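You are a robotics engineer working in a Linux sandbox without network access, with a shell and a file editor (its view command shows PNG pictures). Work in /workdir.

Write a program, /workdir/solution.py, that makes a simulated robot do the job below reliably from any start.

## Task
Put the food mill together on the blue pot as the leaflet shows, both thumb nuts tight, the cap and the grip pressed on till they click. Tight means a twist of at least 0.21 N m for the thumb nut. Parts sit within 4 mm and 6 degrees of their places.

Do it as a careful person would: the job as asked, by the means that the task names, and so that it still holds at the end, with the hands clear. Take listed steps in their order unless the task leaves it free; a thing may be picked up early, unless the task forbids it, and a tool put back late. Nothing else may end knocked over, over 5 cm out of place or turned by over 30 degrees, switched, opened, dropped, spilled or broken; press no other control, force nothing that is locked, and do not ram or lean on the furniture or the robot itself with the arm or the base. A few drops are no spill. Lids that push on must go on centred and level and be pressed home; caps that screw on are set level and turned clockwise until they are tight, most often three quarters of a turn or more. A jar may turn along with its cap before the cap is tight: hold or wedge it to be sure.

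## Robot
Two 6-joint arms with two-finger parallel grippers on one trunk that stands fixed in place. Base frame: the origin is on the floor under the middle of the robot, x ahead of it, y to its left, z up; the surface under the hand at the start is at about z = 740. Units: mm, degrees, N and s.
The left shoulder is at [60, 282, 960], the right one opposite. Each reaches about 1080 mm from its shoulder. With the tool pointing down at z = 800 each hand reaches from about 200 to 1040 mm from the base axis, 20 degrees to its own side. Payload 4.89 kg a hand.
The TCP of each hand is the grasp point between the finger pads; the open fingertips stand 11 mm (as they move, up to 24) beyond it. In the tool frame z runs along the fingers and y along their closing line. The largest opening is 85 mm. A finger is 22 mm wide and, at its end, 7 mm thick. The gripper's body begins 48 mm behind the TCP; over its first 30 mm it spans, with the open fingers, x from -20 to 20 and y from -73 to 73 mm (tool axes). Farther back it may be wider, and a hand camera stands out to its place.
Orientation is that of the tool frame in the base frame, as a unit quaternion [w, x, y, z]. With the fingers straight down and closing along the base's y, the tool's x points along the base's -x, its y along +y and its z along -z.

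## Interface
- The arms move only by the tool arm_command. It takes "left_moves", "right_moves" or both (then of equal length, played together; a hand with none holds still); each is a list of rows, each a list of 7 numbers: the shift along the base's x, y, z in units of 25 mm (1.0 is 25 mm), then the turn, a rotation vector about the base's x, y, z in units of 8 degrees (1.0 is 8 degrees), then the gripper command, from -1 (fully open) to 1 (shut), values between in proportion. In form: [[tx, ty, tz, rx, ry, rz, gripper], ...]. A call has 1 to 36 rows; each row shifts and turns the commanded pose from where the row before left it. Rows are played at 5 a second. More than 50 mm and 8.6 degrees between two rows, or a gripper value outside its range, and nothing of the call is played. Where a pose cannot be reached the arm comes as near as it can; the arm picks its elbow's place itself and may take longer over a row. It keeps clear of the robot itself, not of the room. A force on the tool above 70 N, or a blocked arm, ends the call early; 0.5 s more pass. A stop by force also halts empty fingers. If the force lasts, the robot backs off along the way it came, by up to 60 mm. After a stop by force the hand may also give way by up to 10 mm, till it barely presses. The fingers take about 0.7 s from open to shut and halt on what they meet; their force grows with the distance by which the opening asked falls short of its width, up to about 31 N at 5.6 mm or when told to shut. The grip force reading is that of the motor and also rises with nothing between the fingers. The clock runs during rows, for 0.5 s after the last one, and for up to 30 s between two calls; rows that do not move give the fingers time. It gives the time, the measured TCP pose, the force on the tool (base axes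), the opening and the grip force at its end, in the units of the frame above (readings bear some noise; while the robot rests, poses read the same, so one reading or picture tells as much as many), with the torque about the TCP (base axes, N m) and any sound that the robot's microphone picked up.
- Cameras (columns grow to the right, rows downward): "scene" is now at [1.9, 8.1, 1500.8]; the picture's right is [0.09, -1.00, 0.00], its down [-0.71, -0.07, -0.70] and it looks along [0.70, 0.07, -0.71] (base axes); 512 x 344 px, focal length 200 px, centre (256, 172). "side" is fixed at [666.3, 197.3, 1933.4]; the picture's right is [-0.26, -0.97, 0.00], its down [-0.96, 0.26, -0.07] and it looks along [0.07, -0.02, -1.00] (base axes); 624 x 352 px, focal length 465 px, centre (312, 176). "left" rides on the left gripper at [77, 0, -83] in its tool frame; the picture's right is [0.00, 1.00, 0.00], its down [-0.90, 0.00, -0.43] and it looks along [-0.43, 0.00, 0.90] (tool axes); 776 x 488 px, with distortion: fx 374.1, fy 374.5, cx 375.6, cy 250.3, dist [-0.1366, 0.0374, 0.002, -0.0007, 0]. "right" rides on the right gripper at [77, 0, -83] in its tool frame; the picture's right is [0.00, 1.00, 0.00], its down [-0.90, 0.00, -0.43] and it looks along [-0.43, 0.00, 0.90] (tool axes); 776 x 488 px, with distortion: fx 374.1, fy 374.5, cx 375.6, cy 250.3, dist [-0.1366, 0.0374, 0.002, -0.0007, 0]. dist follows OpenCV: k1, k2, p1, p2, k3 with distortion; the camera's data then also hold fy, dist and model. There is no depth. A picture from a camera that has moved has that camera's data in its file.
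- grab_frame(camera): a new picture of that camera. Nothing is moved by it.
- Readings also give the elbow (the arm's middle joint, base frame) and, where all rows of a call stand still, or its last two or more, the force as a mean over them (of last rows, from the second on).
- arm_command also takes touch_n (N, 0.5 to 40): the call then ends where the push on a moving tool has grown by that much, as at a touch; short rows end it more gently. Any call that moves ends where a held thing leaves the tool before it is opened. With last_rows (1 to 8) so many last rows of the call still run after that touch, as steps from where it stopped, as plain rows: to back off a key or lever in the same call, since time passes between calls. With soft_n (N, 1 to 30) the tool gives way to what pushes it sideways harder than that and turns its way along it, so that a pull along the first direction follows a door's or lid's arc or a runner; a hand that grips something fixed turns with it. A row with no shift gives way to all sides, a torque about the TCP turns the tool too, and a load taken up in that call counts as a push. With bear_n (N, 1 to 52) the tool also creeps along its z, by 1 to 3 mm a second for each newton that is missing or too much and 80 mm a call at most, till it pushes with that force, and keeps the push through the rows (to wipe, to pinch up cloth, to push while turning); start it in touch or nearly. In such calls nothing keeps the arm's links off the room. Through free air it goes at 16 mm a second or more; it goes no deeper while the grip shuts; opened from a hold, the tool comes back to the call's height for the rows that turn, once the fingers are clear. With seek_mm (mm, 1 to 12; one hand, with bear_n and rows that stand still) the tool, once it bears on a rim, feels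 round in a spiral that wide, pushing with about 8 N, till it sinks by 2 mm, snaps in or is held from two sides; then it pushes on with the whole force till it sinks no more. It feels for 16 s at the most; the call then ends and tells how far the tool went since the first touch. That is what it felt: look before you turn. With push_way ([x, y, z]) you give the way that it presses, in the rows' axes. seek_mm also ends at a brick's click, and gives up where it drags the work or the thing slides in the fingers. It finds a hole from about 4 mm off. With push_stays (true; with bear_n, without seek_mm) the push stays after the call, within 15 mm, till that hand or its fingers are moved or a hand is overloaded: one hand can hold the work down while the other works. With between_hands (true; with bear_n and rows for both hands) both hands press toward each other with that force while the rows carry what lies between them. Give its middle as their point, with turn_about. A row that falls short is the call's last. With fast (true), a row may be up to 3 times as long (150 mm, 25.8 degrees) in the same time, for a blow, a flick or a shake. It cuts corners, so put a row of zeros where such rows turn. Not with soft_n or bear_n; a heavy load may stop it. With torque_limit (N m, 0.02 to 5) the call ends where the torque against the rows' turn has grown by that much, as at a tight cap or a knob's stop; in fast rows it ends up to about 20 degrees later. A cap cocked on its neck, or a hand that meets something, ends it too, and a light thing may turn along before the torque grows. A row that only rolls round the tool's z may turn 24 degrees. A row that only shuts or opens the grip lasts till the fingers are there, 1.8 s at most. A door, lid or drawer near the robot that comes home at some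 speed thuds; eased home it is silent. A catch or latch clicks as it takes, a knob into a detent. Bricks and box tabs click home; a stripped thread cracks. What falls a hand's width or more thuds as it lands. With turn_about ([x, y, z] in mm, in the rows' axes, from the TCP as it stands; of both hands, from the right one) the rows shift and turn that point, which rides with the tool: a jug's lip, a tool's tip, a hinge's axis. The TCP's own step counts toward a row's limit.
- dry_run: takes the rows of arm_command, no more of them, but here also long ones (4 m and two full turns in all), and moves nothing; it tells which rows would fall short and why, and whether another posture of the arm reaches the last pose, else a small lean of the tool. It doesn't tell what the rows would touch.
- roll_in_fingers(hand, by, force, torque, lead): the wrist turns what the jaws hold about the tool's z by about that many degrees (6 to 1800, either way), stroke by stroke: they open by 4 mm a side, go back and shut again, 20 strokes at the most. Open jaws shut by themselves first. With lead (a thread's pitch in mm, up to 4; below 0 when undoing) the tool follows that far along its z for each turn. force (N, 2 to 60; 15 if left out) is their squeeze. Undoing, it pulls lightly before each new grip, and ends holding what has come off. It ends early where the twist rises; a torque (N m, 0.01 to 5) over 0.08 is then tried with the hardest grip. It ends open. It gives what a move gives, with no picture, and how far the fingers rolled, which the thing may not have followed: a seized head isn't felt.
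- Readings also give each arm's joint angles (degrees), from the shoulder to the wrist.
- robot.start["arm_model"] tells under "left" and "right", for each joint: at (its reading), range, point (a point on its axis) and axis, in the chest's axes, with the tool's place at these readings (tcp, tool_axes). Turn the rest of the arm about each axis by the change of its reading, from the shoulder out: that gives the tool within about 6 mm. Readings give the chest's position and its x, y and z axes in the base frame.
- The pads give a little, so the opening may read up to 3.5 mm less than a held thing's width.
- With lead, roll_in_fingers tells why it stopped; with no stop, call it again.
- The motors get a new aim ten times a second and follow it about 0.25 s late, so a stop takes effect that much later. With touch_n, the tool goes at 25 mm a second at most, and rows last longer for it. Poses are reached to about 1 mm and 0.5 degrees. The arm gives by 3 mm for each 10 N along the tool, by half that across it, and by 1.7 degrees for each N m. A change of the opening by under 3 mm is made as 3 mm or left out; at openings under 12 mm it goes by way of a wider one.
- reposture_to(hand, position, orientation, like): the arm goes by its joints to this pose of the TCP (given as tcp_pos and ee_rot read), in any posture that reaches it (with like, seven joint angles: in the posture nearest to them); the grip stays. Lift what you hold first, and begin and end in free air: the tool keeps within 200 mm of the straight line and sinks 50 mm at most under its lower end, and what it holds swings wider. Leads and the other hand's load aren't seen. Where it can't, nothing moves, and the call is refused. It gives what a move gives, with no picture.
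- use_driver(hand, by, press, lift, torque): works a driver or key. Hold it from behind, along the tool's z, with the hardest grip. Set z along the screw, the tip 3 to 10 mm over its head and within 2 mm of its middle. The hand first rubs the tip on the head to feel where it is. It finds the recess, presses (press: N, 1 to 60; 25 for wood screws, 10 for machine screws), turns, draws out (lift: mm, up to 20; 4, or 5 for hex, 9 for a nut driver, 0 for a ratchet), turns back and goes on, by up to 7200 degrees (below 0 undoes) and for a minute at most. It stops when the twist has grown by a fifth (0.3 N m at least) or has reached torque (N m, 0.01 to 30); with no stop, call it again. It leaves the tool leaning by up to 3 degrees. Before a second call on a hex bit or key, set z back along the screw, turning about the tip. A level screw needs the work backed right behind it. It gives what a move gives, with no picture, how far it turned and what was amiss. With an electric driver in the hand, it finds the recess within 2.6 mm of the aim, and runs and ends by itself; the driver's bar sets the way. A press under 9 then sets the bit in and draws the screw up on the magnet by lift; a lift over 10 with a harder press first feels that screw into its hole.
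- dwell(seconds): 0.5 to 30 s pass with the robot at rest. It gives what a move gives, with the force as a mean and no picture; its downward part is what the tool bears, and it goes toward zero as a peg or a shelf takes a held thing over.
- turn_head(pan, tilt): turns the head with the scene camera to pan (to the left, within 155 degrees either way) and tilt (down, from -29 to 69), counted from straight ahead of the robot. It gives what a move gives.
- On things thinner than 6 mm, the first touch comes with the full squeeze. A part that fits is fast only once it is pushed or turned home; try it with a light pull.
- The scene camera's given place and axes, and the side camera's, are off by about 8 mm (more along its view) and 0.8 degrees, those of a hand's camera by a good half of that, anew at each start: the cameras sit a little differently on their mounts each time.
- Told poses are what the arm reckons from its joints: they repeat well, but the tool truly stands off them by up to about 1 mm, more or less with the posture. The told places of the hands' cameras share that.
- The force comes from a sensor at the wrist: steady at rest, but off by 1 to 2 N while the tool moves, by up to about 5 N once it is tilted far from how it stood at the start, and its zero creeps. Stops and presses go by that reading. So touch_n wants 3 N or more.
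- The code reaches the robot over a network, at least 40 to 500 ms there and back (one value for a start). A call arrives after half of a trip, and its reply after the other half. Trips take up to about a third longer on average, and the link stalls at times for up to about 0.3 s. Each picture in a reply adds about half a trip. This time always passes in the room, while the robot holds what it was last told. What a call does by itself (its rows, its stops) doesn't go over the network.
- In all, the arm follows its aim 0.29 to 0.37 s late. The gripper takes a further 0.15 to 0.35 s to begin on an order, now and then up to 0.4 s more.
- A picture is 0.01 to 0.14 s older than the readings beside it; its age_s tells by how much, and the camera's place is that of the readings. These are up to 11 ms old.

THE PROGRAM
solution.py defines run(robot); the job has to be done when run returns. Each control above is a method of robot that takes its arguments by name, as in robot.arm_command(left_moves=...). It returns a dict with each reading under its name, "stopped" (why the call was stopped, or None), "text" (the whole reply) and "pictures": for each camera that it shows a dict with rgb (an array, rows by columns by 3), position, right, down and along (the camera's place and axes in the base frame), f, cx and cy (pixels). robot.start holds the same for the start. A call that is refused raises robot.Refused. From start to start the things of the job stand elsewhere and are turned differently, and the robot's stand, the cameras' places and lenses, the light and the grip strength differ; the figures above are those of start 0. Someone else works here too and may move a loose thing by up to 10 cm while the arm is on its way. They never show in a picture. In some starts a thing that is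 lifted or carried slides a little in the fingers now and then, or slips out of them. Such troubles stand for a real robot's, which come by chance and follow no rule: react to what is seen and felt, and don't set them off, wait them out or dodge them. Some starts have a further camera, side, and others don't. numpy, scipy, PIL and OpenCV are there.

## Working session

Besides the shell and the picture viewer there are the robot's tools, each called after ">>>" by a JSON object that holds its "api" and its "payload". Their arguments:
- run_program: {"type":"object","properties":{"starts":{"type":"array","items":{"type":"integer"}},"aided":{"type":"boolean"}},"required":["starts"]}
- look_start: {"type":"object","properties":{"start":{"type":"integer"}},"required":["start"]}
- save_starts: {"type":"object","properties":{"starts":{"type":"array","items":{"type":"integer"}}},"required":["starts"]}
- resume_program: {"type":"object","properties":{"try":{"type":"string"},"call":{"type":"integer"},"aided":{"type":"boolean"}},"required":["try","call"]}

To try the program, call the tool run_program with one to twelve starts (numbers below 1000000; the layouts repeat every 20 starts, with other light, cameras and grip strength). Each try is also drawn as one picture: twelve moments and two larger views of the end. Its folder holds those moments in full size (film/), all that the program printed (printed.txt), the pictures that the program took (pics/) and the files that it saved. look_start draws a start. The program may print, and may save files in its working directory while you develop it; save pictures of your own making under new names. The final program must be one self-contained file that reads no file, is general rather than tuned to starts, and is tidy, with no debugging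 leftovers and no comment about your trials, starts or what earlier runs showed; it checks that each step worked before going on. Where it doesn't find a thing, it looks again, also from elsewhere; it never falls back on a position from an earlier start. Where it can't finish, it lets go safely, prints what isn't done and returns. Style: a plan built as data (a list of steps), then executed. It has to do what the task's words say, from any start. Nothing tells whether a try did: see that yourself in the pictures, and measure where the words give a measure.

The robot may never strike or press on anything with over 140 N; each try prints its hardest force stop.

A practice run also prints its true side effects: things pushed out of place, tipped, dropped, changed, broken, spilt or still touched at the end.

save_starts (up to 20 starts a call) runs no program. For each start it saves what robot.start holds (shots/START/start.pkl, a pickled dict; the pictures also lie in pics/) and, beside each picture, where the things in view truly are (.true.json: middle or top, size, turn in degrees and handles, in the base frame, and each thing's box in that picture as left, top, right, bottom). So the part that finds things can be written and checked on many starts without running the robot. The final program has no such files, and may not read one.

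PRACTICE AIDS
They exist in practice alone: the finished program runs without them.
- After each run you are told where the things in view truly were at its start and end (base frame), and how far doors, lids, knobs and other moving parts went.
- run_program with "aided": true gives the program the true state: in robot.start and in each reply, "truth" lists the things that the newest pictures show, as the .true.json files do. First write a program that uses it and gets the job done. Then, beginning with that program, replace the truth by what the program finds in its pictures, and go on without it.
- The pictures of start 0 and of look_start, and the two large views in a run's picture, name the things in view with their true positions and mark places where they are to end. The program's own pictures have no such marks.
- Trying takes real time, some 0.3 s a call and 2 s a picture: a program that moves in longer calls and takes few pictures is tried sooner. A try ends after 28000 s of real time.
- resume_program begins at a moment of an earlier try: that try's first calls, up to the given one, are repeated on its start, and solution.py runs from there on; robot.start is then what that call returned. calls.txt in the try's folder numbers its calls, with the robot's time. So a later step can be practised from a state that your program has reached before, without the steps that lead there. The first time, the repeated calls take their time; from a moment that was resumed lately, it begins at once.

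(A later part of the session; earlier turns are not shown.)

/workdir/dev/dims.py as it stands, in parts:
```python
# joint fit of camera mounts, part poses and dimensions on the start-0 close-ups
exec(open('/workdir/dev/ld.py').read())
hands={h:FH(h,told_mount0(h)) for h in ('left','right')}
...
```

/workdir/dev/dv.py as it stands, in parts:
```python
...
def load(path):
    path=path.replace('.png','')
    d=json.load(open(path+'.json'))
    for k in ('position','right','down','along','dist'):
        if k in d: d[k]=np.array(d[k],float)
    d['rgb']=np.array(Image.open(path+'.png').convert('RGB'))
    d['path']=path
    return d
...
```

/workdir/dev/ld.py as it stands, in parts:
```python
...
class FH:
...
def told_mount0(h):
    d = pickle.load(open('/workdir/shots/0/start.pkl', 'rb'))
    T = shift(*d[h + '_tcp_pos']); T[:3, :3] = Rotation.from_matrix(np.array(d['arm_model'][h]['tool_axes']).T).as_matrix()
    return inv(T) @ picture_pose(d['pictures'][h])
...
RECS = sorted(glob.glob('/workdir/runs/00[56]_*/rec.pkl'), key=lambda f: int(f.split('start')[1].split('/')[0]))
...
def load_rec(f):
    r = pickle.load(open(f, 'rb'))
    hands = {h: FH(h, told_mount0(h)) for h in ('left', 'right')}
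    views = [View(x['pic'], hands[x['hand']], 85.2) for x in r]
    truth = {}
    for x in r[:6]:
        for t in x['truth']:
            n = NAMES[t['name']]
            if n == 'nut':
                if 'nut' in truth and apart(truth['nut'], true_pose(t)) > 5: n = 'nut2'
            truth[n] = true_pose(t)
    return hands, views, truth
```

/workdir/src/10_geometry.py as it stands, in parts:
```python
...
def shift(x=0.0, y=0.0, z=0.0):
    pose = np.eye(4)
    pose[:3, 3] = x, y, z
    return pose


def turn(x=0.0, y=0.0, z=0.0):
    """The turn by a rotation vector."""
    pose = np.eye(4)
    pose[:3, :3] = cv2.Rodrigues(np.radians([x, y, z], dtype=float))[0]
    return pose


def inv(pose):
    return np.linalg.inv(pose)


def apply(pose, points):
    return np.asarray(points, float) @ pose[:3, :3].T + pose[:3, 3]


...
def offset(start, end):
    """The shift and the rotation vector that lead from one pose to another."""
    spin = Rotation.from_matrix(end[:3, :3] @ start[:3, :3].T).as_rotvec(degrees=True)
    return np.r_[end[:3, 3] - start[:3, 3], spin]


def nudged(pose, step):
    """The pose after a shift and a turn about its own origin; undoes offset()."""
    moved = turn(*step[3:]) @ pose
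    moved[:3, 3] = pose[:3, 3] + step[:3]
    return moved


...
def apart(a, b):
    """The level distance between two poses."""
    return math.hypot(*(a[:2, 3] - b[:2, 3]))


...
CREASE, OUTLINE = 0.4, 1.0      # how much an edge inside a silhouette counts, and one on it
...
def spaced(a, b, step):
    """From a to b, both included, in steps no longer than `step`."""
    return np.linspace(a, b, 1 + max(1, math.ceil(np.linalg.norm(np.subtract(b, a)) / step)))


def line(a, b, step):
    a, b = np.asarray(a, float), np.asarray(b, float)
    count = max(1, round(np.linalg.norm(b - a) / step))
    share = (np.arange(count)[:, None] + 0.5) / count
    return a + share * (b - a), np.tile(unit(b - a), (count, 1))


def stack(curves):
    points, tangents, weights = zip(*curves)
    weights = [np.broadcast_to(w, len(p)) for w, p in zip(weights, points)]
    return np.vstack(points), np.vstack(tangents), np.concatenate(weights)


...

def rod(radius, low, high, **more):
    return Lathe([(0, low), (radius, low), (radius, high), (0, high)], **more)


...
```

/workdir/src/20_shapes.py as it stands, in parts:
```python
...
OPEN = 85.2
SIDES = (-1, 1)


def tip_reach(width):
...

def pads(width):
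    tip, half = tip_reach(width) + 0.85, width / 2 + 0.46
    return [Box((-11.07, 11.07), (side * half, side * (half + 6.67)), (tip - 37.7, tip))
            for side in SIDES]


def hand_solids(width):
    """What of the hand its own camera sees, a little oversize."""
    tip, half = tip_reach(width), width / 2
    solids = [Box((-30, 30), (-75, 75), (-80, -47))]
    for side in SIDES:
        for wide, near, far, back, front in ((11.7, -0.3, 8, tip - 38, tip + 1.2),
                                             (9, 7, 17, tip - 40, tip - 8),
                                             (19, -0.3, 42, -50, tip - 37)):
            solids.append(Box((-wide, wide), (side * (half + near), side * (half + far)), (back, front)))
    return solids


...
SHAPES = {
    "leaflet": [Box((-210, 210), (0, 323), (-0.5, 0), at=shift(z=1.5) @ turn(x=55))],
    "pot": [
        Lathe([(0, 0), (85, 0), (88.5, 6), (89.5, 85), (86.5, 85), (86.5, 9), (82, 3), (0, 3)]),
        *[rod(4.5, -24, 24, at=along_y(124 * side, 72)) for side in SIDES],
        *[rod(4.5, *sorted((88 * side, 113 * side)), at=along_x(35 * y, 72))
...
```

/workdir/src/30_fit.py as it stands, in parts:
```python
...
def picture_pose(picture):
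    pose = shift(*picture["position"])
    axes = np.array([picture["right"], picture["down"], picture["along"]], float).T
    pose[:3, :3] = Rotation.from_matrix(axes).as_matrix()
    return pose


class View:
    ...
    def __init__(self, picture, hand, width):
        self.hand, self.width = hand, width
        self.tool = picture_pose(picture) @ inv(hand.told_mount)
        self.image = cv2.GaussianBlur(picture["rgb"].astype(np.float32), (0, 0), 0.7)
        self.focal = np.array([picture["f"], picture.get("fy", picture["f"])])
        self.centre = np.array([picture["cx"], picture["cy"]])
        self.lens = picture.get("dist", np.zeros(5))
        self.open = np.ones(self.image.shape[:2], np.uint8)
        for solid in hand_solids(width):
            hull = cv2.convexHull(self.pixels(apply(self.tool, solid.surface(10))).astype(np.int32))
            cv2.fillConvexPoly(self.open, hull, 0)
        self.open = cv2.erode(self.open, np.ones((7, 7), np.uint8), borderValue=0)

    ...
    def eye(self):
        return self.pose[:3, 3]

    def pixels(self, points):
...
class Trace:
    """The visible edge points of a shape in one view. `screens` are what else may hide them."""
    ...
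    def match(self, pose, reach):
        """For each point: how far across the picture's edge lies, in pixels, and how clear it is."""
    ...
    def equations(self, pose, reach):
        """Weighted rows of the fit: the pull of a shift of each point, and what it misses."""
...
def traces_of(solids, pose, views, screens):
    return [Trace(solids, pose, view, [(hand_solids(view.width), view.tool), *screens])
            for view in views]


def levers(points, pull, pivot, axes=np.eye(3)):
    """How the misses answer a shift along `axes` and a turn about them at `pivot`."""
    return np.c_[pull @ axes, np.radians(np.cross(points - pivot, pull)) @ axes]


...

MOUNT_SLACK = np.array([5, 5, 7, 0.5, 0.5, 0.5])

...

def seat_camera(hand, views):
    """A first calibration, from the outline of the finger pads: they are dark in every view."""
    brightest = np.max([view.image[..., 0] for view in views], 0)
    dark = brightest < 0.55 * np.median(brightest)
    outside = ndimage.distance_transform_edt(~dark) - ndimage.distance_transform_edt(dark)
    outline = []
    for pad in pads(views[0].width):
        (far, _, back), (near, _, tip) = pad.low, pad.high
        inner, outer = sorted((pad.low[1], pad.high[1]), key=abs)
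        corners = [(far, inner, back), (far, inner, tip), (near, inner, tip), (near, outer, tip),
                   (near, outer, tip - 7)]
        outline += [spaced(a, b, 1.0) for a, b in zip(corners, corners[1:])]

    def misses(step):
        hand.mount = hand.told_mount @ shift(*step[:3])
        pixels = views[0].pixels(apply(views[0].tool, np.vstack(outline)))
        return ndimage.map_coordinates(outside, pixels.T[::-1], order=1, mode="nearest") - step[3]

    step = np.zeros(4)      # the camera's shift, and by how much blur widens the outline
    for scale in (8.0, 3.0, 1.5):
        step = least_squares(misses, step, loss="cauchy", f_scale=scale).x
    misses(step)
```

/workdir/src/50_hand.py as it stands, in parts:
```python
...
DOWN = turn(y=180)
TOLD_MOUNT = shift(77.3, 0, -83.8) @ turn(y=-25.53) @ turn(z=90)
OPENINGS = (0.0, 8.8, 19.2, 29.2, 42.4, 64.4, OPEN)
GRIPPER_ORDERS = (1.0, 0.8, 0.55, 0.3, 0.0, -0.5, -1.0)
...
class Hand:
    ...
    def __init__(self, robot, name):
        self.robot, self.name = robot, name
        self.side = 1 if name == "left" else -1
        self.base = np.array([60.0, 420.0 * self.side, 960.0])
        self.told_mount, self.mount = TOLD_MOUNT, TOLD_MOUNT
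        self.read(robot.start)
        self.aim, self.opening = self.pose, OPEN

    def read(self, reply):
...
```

```bash
cd /workdir && export OMP_NUM_THREADS=1 OPENBLAS_NUM_THREADS=1 && python3 - <<'E'
s=open('src/10_geometry.py').read()
s=s.replace('''def rod(radius''','''class Lines:
    """Straight edges that are always in sight, with no body behind them."""
    at, drawn = np.eye(4), True

    def __init__(self, ends):
        self.ends = ends

    def edges(self, eye, step):
        return stack([(*line(a, b, step), OUTLINE) for a, b in self.ends])

    def blocks(self, starts, ways):
        return np.zeros(len(starts), bool)

    def surface(self, step):
        return np.vstack([spaced(a, b, step) for a, b in self.ends])


def rod(radius''')
open('src/10_geometry.py','w').write(s)
s=open('src/20_shapes.py').read()
a=s.index('def pads(');b=s.index('def hand_solids')
s=s[:a]+'''PADP = [43.06, 43.06, 49.73, 9.6, 0]
def pad_outline(shank):
    """The sharp edges of the open fingers in their camera; of the outer ones, `shank` mm."""
    ends = []
    for side in SIDES:
        inner, inner2, outer = side * PADP[0], side * PADP[1], side * PADP[2]
        ends += [((-11.07, inner, -25), (-11.07, inner, 7.5)), ((-7, inner2, 11.5), (7, inner2, 11.5)),
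                 ((10.3, inner + side, PADP[3]), (10.3, outer - side, PADP[3])),
                 ((11.07, outer, 7.5), (11.07, outer, 7.5 - shank))]
    return [Lines(ends)]


'''+s[b:]
open('src/20_shapes.py','w').write(s)
s=open('src/30_fit.py').read()
s=s[:s.index('MOUNT_SLACK = ')]+'''def seat_camera(hand, views):
    """A first calibration, from the outline of the open fingers: they are dark in every view."""
    brightest = np.max([view.image[..., 0] for view in views], 0)
    dark = brightest < 0.55 * np.median(brightest)
    outside = ndimage.distance_transform_edt(~dark) - ndimage.distance_transform_edt(dark)
    outline = apply(views[0].tool, surface(pad_outline(4), 1.0))

    def misses(step):
        hand.mount = TOLD_MOUNT @ shift(*step)
        return ndimage.map_coordinates(outside, views[0].pixels(outline).T[::-1], order=1, mode="nearest")

    step = np.zeros(3)
    for scale in (8.0, 3.0, 1.5):
        step = least_squares(misses, step, loss="cauchy", f_scale=scale).x
    hand.mount = TOLD_MOUNT @ shift(*step)

PADSHARE = 1.0
def calibrate(hand, views, things, reaches):
    """Finds how the camera truly sits on a hand, from its fingers and from things that stand on
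    the table. The things' places are refined along with that."""
    slack = np.r_[5, 5, 7, 0.5, 0.5, 0.5, [5, 5, 0, 0, 0, 5] * len(things)]
    for reach in reaches:
        traces = [(0, Trace(pad_outline(30), view.tool, view)) for view in views]
        for slot, thing in enumerate(things, 1):
            screens = [(other.solids, other.pose) for other in things if other.may_hide(thing)]
            traces += [(slot, trace) for trace in traces_of(thing.solids, thing.pose, views, screens)]
        for _ in range(3):
            normal, target = np.eye(len(slack)), np.zeros(len(slack))
            target[:6] = -offset(TOLD_MOUNT, hand.mount) / slack[:6]
            for slot, trace in traces:
                pose = things[slot - 1].pose if slot else trace.view.tool
                points, pull, miss = trace.equations(pose, reach)
                lever = np.zeros((len(points), len(slack)))
                lever[:, 6 * slot:6 * slot + 6] = levers(points, pull, pose[:3, 3])
                lever[:, :6] = -levers(points, pull, trace.view.eye, trace.view.tool[:3, :3])
                share = 1 / max(1, len(points) / 150) if slot else PADSHARE / len(views)
                normal += share * (lever * slack).T @ (lever * slack)
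                target += share * (lever * slack).T @ miss
            steps = (np.linalg.solve(normal, target) * slack).reshape(-1, 6)
            hand.mount = nudged(hand.mount, steps[0])
            for thing, step in zip(things, steps[1:]):
                thing.pose = nudged(thing.pose, step)
'''
s=s.replace("inv(hand.told_mount)","inv(TOLD_MOUNT)")
open('src/30_fit.py','w').write(s)
s=open('src/50_hand.py').read()
s=s.replace("TOLD_MOUNT = shift(77.3, 0, -83.8) @ turn(y=-25.53) @ turn(z=90)\n","").replace("self.told_mount, self.mount = TOLD_MOUNT, TOLD_MOUNT","self.mount = TOLD_MOUNT")
open('src/50_hand.py','w').write(s)
s=open('src/20_shapes.py').read()
s=s.replace("SIDES = (-1, 1)\n","SIDES = (-1, 1)\nTOLD_MOUNT = shift(77.0, 0, -83.8) @ turn(y=-25.53) @ turn(z=90)     # the camera, in the tool's frame\n")
open('src/20_shapes.py','w').write(s)
s=open('dev/ld.py').read()
s=s.replace("hands = {h: FH(h, told_mount0(h)) for h in ('left', 'right')}","hands = {h: FH(h, TOLD_MOUNT) for h in ('left', 'right')}").replace("for x in r[:6]:","for x in r[:8]:")
s+='''
RECS7 = sorted(glob.glob('/workdir/runs/007_*/rec.pkl'))
class Th:
    def __init__(s,n,p): s.name=n; s.solids=SHAPES[n.rstrip('2')]; s.pose=p.copy()
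    def may_hide(s,o): return s is not o and s.name in('pot','bowl','sweeper') and apart(s.pose,o.pose)<300
'''
open('dev/ld.py','w').write(s)
E
cat > dev/cal.py <<'E'
exec(open('/workdir/dev/ld.py').read())
import time
res={}; M=[]; D=[]
for f in RECS7:
    hands,views,truth=load_rec(f)
    for h,H in hands.items():
        V=[v for v in views if v.hand.name==h]
        seat_camera(H,V[:4]); m0=H.mount
        th=[Th(n,p) for n,p in truth.items() if n not in('grip','leaflet')]
        PADSHARE=1.
        calibrate(H,V[:4],th,(10,6,4,2.5,1.5)); m1=H.mount
        PADSHARE=0
        calibrate(H,V,th,(3,2,1.5,1.5))
        e=np.array([offset(truth[t.name],t.pose)[:2] for t in th])
        ms=[]
        for a,b in pad_outline(30)[0].ends:
            q=[Trace([Lines([(a,b)])],v.tool,v).match(v.tool,3) for v in V]
            ms.append(np.median(np.concatenate([m[c>.5] for m,c,_ in q])))
        M.append(ms); D.append(np.r_[offset(H.mount,m0)[:3],offset(H.mount,m1)])
        print(f[-11:-8],h[0],offset(TOLD_MOUNT,H.mount),D[-1],np.median(e,0),np.array(ms).round(1))
        res[f,h]=(H.mount,{t.name:t.pose for t in th})
print(np.median(M,0),np.std(M,0)); print(np.median(D,0),np.std(D,0))
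pickle.dump(res,open('/workdir/dev/cal.pkl','wb'))
E
python3 dev/cal.py
```

```text
294 l [ 1.25 -0.18 11.64 -0.61  0.56 -0.18] [ 1.5   0.88  1.2   0.65 -0.54  0.44 -0.08 -0.06 -0.04] [-0.18 -0.79] [-2.1 -0.6  3.4  2.7 -0.3 -1.6 -3.2 -0.2]
294 r [-8.36 -6.94  5.84 -0.02 -0.12 -0.29] [ 0.51  0.27 -0.5   0.64 -0.33  0.44 -0.05 -0.1  -0.01] [0.66 0.17] [-1.7 -1.9  1.1  2.2  0.3  0.5 -1.  -0.8]
315 l [-4.71 -4.12 -1.78  0.33  0.23  0.12] [ 1.24 -0.69  1.7   1.09 -0.14  0.69 -0.04 -0.13 -0.01] [-0.06 -0.15] [-1.5  0.6  1.3  2.4  1.4 -1.3 -0.4 -2.1]
315 r [-1.18 -0.18 -6.13 -0.03 -0.42  0.17] [-0.06 -0.77  0.12  0.99 -0.48  0.41 -0.06 -0.14  0.05] [-0.03  0.39] [-2.6 -1.3  2.8  3.2 -0.4 -1.  -2.7 -0.5]
336 l [-4.67  2.37  5.1   0.27 -0.26 -0.09] [-0.11 -0.76  0.56  0.42 -0.69  0.41 -0.09 -0.08  0.  ] [-0.03 -0.25] [-2.4 -1.   2.8  2.8 -1.5 -2.1 -2.2  1.1]
336 r [-1.8  -2.85  1.38 -0.15  0.2   0.28] [ 0.98 -0.64  1.07  0.97 -0.49  0.45 -0.08 -0.11 -0.03] [-0.05 -0.3 ] [-2.2 -0.7  3.5  3.   0.3 -1.2 -3.6 -1.1]
357 l [ 0.92 -3.17  5.66  0.26  0.21 -0.08] [ 0.59 -0.49  1.58  0.47 -0.38  0.87 -0.05 -0.06  0.01] [1.62 0.74] [-1.6  0.3  1.5  2.2 -0.5 -2.  -3.4 -0. ]
357 r [ 1.98  1.35  4.07  0.01  0.23 -0.18] [ 1.01  0.03 -0.13  0.88 -0.43 -0.27 -0.04 -0.09 -0.05] [-0.26  2.48] [-2.1 -2.2  0.8  2.7  0.3  0.5 -0.9 -0.9]
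378 l [-4.87  0.93  6.26 -0.15 -0.01 -0.11] [ 0.51  0.12  0.3   0.52 -0.42  0.05 -0.03 -0.04 -0.02] [ 0.26 -0.44] [-1.9 -1.1  2.2  2.4 -0.4 -0.9 -2.2 -0.1]
378 r [-3.14  1.12 -3.38  0.17  0.08  0.35] [ 0.97 -1.35 -0.12  1.05 -0.7  -0.25 -0.07 -0.08 -0.05] [0.6  0.44] [-3.  -2.5  1.6  3.5 -0.  -0.1 -1.6 -0.7]
399 l [ 4.25 -1.19 -5.45  0.15 -0.02 -0.05] [ 0.18 -0.84  1.36  0.27 -0.94  0.45 -0.1  -0.04 -0.02] [-0.14  1.28] [-2.5 -1.   3.   2.8 -2.  -2.8 -2.5  1.8]
399 r [-4.59 -3.07  2.74  0.32 -0.2   0.29] [ 0.4  -1.69 -0.57  0.87 -0.89 -0.02 -0.11 -0.12  0.  ] [0.03 0.59] [-3.4 -2.9  1.9  0.1 -1.1 -0.8 -1.2  0.3]
404 l [-0.01  5.56  0.94 -0.21 -0.1  -0.2 ] [ 0.61  0.68  0.97  0.87 -0.12  0.59 -0.03 -0.09 -0.04] [0.03 0.24] [-1.3  0.9  3.3  1.9  1.  -0.8 -3.1 -1.6]
404 r [ 5.17  5.11 -6.   -0.27 -0.27  0.29] [ 0.59 -0.43 -0.23  1.1  -0.42  0.25 -0.05 -0.12 -0.03] [ 0.15 -0.37] [-2.2 -1.4  2.3  2.9  0.3 -0.4 -2.3 -0.9]
406 l [ 2.94 -2.19  1.71  0.4  -0.26 -0.39] [ 0.29 -0.06  1.02  0.86 -0.43  0.8  -0.04 -0.13 -0.02] [-0.89 -1.45] [-2.  -0.1  3.3  2.7 -0.  -2.  -3.4 -0.5]
406 r [ 5.74 -2.69  0.05  0.   -0.81 -0.3 ] [-0.61  0.19 -1.48  0.52 -0.37 -0.26 -0.02 -0.07  0.02] [ 1.01 -0.3 ] [-1.8 -1.9  0.6  2.1 -0.5  0.  -0.5  0.2]
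408 l [ 2.27  2.06 -0.06 -0.6   0.34  0.15] [ 0.95  0.14  0.71  0.69 -0.71 -0.06 -0.08 -0.06 -0.05] [0.28 1.1 ] [-2.5 -1.6  2.4  2.9 -0.8 -1.2 -2.1  0.4]
408 r [-4.9   4.96  3.93 -0.51 -0.23 -0.74] [ 0.25  1.49  0.78  0.88 -0.56  0.68 -0.08 -0.14 -0.01] [-0.51  0.56] [-2.7 -0.3  3.3  3.2 -0.5 -1.7 -3.4 -0.3]
411 l [-5.6   1.76  9.94  0.01 -0.49 -0.28] [ 0.14  0.17  0.32  0.71 -0.39  0.51 -0.05 -0.05 -0.01] [-0.65  0.03] [-2.2 -0.1  2.1  2.8  0.  -1.7 -1.4 -0.7]
411 r [ 0.25 -3.62 -1.56 -0.27  0.2   0.12] [ 0.87  0.28 -0.26  0.59  0.39 -0.32  0.04 -0.07  0.1 ] [ 0.56 -0.83] [-0.2 -0.9  0.2  0.7  1.2  1.3 -0.8 -1.6]
417 l [ 0.54 -0.82  0.69 -0.08 -0.13 -0.82] [ 0.32  1.13  0.46  0.38 -0.7   0.22 -0.09 -0.08 -0.02] [ 0.79 -0.78] [-2.2 -1.2  2.4  2.5 -1.3 -1.5 -1.4  1.1]
417 r [ 0.58 -1.57 -1.54 -0.12  0.08 -0.3 ] [ 0.85 -0.11  0.32  0.91 -0.98  0.14 -0.12 -0.1   0.  ] [0.75 0.04] [-3.5 -2.5  2.7 -1.1 -1.3 -1.6 -2.   0.7]
418 l [ 6.07  0.95 -4.88 -0.29 -0.02  0.11] [ 0.84 -0.18  1.49  0.75 -0.72  1.2  -0.05 -0.1  -0.03] [-1.31 -0.76] [-2.5 -0.1  3.6  3.1 -0.9 -2.9  1.2  0.6]
418 r [-3.63 -2.23  1.38 -0.09 -0.09  0.2 ] [ 0.26 -0.5   0.83  0.5  -0.41  0.33 -0.07 -0.07 -0.03] [-0.14 -0.41] [-1.5 -0.5  2.6  1.9 -0.1 -1.  -2.5 -0.3]
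[-2.21 -1.    2.37  2.71 -0.35 -1.2  -2.16 -0.28] [0.67 0.98 0.96 1.03 0.82 1.   1.16 0.9 ]
[ 0.55 -0.08  0.51  0.73 -0.45  0.41 -0.06 -0.09 -0.02] [0.46 0.73 0.77 0.23 0.29 0.38 0.03 0.03 0.03]
```

```bash
cd /workdir && export OMP_NUM_THREADS=1 OPENBLAS_NUM_THREADS=1 && cat > /tmp/a.py <<'E'
exec(open('/workdir/dev/ld.py').read())
out=[]
for f in RECS7:
    r=pickle.load(open(f,'rb'))
    for h in ('left','right'):
        A=[];b=[];rot=[]
        for x in r:
            if x['hand']!=h: continue
            R=x['pose'][:3,:3]; A.append(np.c_[R[:2,:2],np.eye(2)]); d=picture_pose(x['pic'])[:3,3]-x['pose'][:3,3]; b.append((d-R[:,2]*-83.8)[:2]); rot.append(np.r_[d[2]-77*R[2,0],offset(TOLD_MOUNT,inv(x['pose'])@picture_pose(x['pic']))[3:]])
        s=np.linalg.lstsq(np.vstack(A),np.concatenate(b),rcond=None)[0]
        out.append(np.r_[s,np.mean(rot,0),np.std(np.vstack(A)@s-np.concatenate(b))])
out=np.array(out); print(out[::2].mean(0),out[::2].std(0)); print(out[1::2].mean(0),out[1::2].std(0))
E
python3 /tmp/a.py
```

```text
[76.81 -0.02 -0.23  0.   83.55 -0.02  0.02  0.02  0.24] [0.1  0.08 0.42 0.55 0.12 0.03 0.03 0.06 0.06]
[76.92  0.01 -0.03 -0.12 84.09 -0.01  0.02  0.01  0.22] [0.12 0.13 0.47 0.33 0.18 0.04 0.03 0.05 0.05]
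```

```bash
cd /workdir && export OMP_NUM_THREADS=1 OPENBLAS_NUM_THREADS=1 && sed -i 's/shift(77.0, 0, -83.8)/shift(76.9, 0, -83.8)/' src/20_shapes.py && cat > dev/cal.py <<'E'
exec(open('/workdir/dev/ld.py').read())
import time
res={}; M=[]; D=[]
for f in RECS7+RECS:
    hands,views,truth=load_rec(f)
    for h,H in hands.items():
        V=[v for v in views if v.hand.name==h]; n=4 if f in RECS7 else 3
        seat_camera(H,V[:n]); m0=H.mount
        th=[Th(n,p) for n,p in truth.items() if n not in('grip','leaflet')]
        PADSHARE=1.
        calibrate(H,V[:n],th,(10,6,4,2.5,1.5)); m1=H.mount
        res[f,h]=(H.mount,{t.name:t.pose for t in th})
        ms=[]
        for a,b in pad_outline(30)[0].ends:
            q=[Trace([Lines([(a,b)])],v.tool,v).match(v.tool,3) for v in V]
            ms.append(np.median(np.concatenate([m[c>.3] for m,c,_ in q]+[[0]])))
        PADSHARE=0
        calibrate(H,V,th,(3,2,1.5,1.5))
        e=np.array([offset(truth[t.name],t.pose)[:2] for t in th])
        M.append(ms); D.append(np.r_[offset(m1,m0)[:3],offset(H.mount,m1)])
        if abs(np.array(ms)).max()>1 or abs(D[-1][3:6]).max()>1.5: print(f[-11:-8],h[0],offset(TOLD_MOUNT,H.mount),D[-1],np.median(e,0),np.array(ms).round(1))
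print(np.median(M,0),np.std(M,0)); print(np.median(D[:24],0),np.std(D[:24],0));print(np.median(D[24:],0),np.std(D[24:],0))
pickle.dump(res,open('/workdir/dev/cal.pkl','wb'))
E
python3 dev/cal.py
```

```text
294 r [-8.36 -6.93  5.85 -0.02 -0.12 -0.29] [-0.15  0.6  -1.    0.76 -0.33  0.5  -0.06 -0.12 -0.01] [0.66 0.17] [-0.  -1.6 -1.1  0.   0.   1.8  1.   0. ]
315 l [-4.7  -4.12 -1.78  0.33  0.23  0.12] [ 0.13 -0.54  0.98  1.2  -0.14  0.72 -0.04 -0.14 -0.02] [-0.06 -0.14] [ 0.   0.1  0.9  0.1  0.  -0.4 -1.5  0. ]
336 l [-4.66  2.35  5.11  0.27 -0.26 -0.09] [-0.54 -0.06  0.14  0.53 -0.68  0.41 -0.09 -0.09  0.  ] [-0.03 -0.22] [ 0.   0.1  1.1  0.2 -0.1 -0.1 -1.  -0. ]
336 r [-1.79 -2.81  1.37 -0.14  0.2   0.28] [-0.01 -0.14  0.59  1.09 -0.53  0.49 -0.09 -0.12 -0.03] [-0.06 -0.33] [ 0.  -0.2  0.9  0.1 -0.1  0.  -1.  -0. ]
357 l [ 0.92 -3.17  5.65  0.27  0.21 -0.09] [ 0.12 -0.12  0.7   0.58 -0.37  0.89 -0.05 -0.07  0.01] [1.64 0.74] [ 0.1  0.1  1.3  0.2 -0.1  0.  -0.9 -0. ]
399 l [ 4.23 -1.19 -5.45  0.15 -0.02 -0.05] [-0.1   0.1   0.86  0.4  -0.94  0.5  -0.1  -0.05 -0.02] [-0.14  1.3 ] [ 0.   0.5  1.6  0.1 -0.1 -0.3 -1.4 -0. ]
404 l [-0.    5.56  0.93 -0.21 -0.1  -0.21] [-0.27  0.8   0.37  0.98 -0.12  0.61 -0.03 -0.1  -0.05] [0.02 0.24] [-0.   0.1  1.1  0.   0.  -0.2 -1.3 -0. ]
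406 l [ 2.92 -2.2   1.7   0.4  -0.25 -0.39] [-0.57  0.38  0.19  0.98 -0.43  0.85 -0.04 -0.14 -0.03] [-0.9  -1.45] [ 0.   0.1  1.   0.2 -0.  -0.2 -1.2  0.1]
408 r [-4.91  4.95  3.93 -0.52 -0.23 -0.74] [-0.64  2.05  0.08  1.   -0.56  0.7  -0.08 -0.15 -0.01] [-0.51  0.56] [-0.   0.   1.1  0.1 -0.   0.3 -0.8 -0. ]
411 l [-5.59  1.77  9.94  0.01 -0.49 -0.28] [-0.58  0.57 -0.21  0.81 -0.4   0.52 -0.05 -0.06 -0.01] [-0.65  0.02] [-0.   0.   1.1  0.  -0.  -0.1 -1.   0. ]
417 l [ 0.54 -0.81  0.68 -0.08 -0.13 -0.82] [-0.08  1.83  0.22  0.5  -0.7   0.25 -0.09 -0.09 -0.02] [ 0.79 -0.79] [-0.1  0.1  1.3  0.1 -0.1  0.1 -0.5  0. ]
418 l [ 6.06  0.96 -4.88 -0.29 -0.02  0.11] [ 0.08  0.55  0.28  0.88 -0.74  1.22 -0.06 -0.12 -0.03] [-1.32 -0.77] [ 0.   0.1  1.1  0.1 -0.  -0.1 -1.2  0.1]
418 r [-3.63 -2.23  1.37 -0.08 -0.09  0.2 ] [-0.26 -0.1   0.48  0.62 -0.41  0.35 -0.07 -0.08 -0.02] [-0.15 -0.4 ] [-0.  -0.2  0.9  0.   0.1 -0.  -1.  -0. ]
t21 l [ 5.76  1.85 -5.53  0.52  0.26 -0.28] [ 0.26 -0.2   1.02  0.53 -0.75  0.35  0.   -0.02 -0.  ] [1.05 1.76] [ 0.1  0.7  1.7 -0.   0.1 -0.3 -1.6 -0. ]
t42 l [-4.43  0.79  3.82  0.19 -0.11 -0.04] [-0.04 -0.17  0.75  0.19 -0.33  0.28  0.05  0.05 -0.01] [-0.44  1.02] [ 0.1  1.   1.8 -0.   0.  -0.1 -1.3 -0. ]
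t63 l [ -0.31   1.65 -12.63  -0.44  -0.63  -0.07] [-1.05  0.68  0.92  0.56  0.17  0.09  0.05  0.05  0.01] [ 0.44 -0.84] [ 0.   0.5  1.4  0.1 -0.  -0.4 -1.3 -0. ]
t63 r [-5.35 -3.01  6.27 -0.21 -0.36 -0.25] [-0.49  0.67  0.04  0.57  0.21  0.14  0.03 -0.02 -0.01] [ 0.91 -0.52] [ 0.  -0.   0.8  0.  -0.  -0.2 -1.2  0. ]
t84 l [-2.4   3.33 -3.5   0.05  0.51 -0.77] [ 0.34  1.42  2.37  0.6  -0.02  0.33 -0.   -0.01 -0.02] [ 0.09 -0.39] [ 0.1  0.2  0.9  0.1 -0.  -0.4 -1.6  0. ]
t84 r [-0.17  5.91 -2.18 -0.15  0.05  0.07] [ 0.1   0.05  0.85  0.12  0.15 -0.49  0.07  0.1  -0.05] [0.3  0.16] [ 0.2 -0.4  0.4  0.1  0.  -0.2 -1.4 -0. ]
105 l [-6.6   3.87  7.43  0.28 -0.2  -0.28] [-0.23  0.21  0.09  0.6  -0.36  0.14  0.    0.04 -0.  ] [1.02 0.63] [ 0.1  0.2  1.1  0.  -0.  -0.  -1.  -0. ]
147 r [-5.42  1.45  6.99  0.35 -0.25 -0.31] [-0.3   0.08 -0.3   0.65 -0.22 -0.14 -0.02  0.08  0.  ] [-0.21  0.82] [-0.1  0.1  1.2  0.  -0.   0.1 -0.7  0. ]
189 l [-1.66  0.2   5.74 -0.04  0.13  0.32] [ 0.23 -0.51  1.41  0.89  0.14 -0.28 -0.02  0.04  0.03] [ 0.07 -1.02] [ 0.   1.1  2.4  0.1 -0.  -1.9 -3.3  0.1]
210 l [-3.62  1.25 -3.61 -0.06 -0.33  0.03] [-0.58  0.07  0.55  0.56 -0.09  0.41  0.01 -0.05 -0.01] [-1.81 -1.03] [ 0.   0.4  1.4  0.1 -0.  -0.3 -1.3  0. ]
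210 r [-1.1   1.05 -2.13 -0.25 -0.57  0.46] [-0.9  -0.57 -0.    0.77 -0.01 -0.38  0.04  0.05  0.01] [0.18 0.  ] [ 0.   0.1  0.7  0.1 -0.1  0.  -1.1  0.1]
231 l [-5.1   4.4   3.73 -0.   -0.2  -0.72] [-0.59  1.32  0.46  0.09 -0.16  0.46  0.02 -0.05  0.01] [-0.92 -1.17] [-0.  -0.1  0.8  0.1 -0.  -0.1 -1.5  0. ]
252 l [ 1.73  2.03 -1.92 -0.36  0.14 -0.15] [ 0.03  0.79  0.78  0.84  0.07  0.51  0.02 -0.04 -0.02] [-0.83 -1.14] [ 0.   0.   0.8  0.1 -0.  -0.1 -1.2 -0. ]
273 l [-3.08 -2.57  3.24  0.3   0.4  -0.  ] [ 0.37 -0.33  1.03  0.61 -0.46  0.69 -0.02 -0.1  -0.01] [ 0.02 -0.7 ] [-0.   0.5  1.6  0.1 -0.1 -0.2 -1.4  0. ]
273 r [ 1.64 -2.36  2.86 -0.42  0.19 -0.23] [ 0.32  1.    0.42  0.78 -0.32 -0.16  0.04 -0.01 -0.02] [0.12 0.08] [-0.   0.2  1.1  0.  -0.1  0.3 -0.5  0.1]
[ 0.01  0.02  0.89  0.05 -0.02  0.02 -0.88 -0.  ] [0.05 0.45 0.6  0.05 0.04 0.48 0.64 0.04]
[-0.1   0.42  0.16  0.84 -0.45  0.42 -0.06 -0.1  -0.02] [0.43 0.71 0.55 0.23 0.29 0.38 0.03 0.03 0.03]
[ 0.12  0.18  0.62  0.61 -0.14 -0.22  0.01  0.05 -0.  ] [0.42 0.65 0.53 0.22 0.24 0.41 0.02 0.07 0.02]
```

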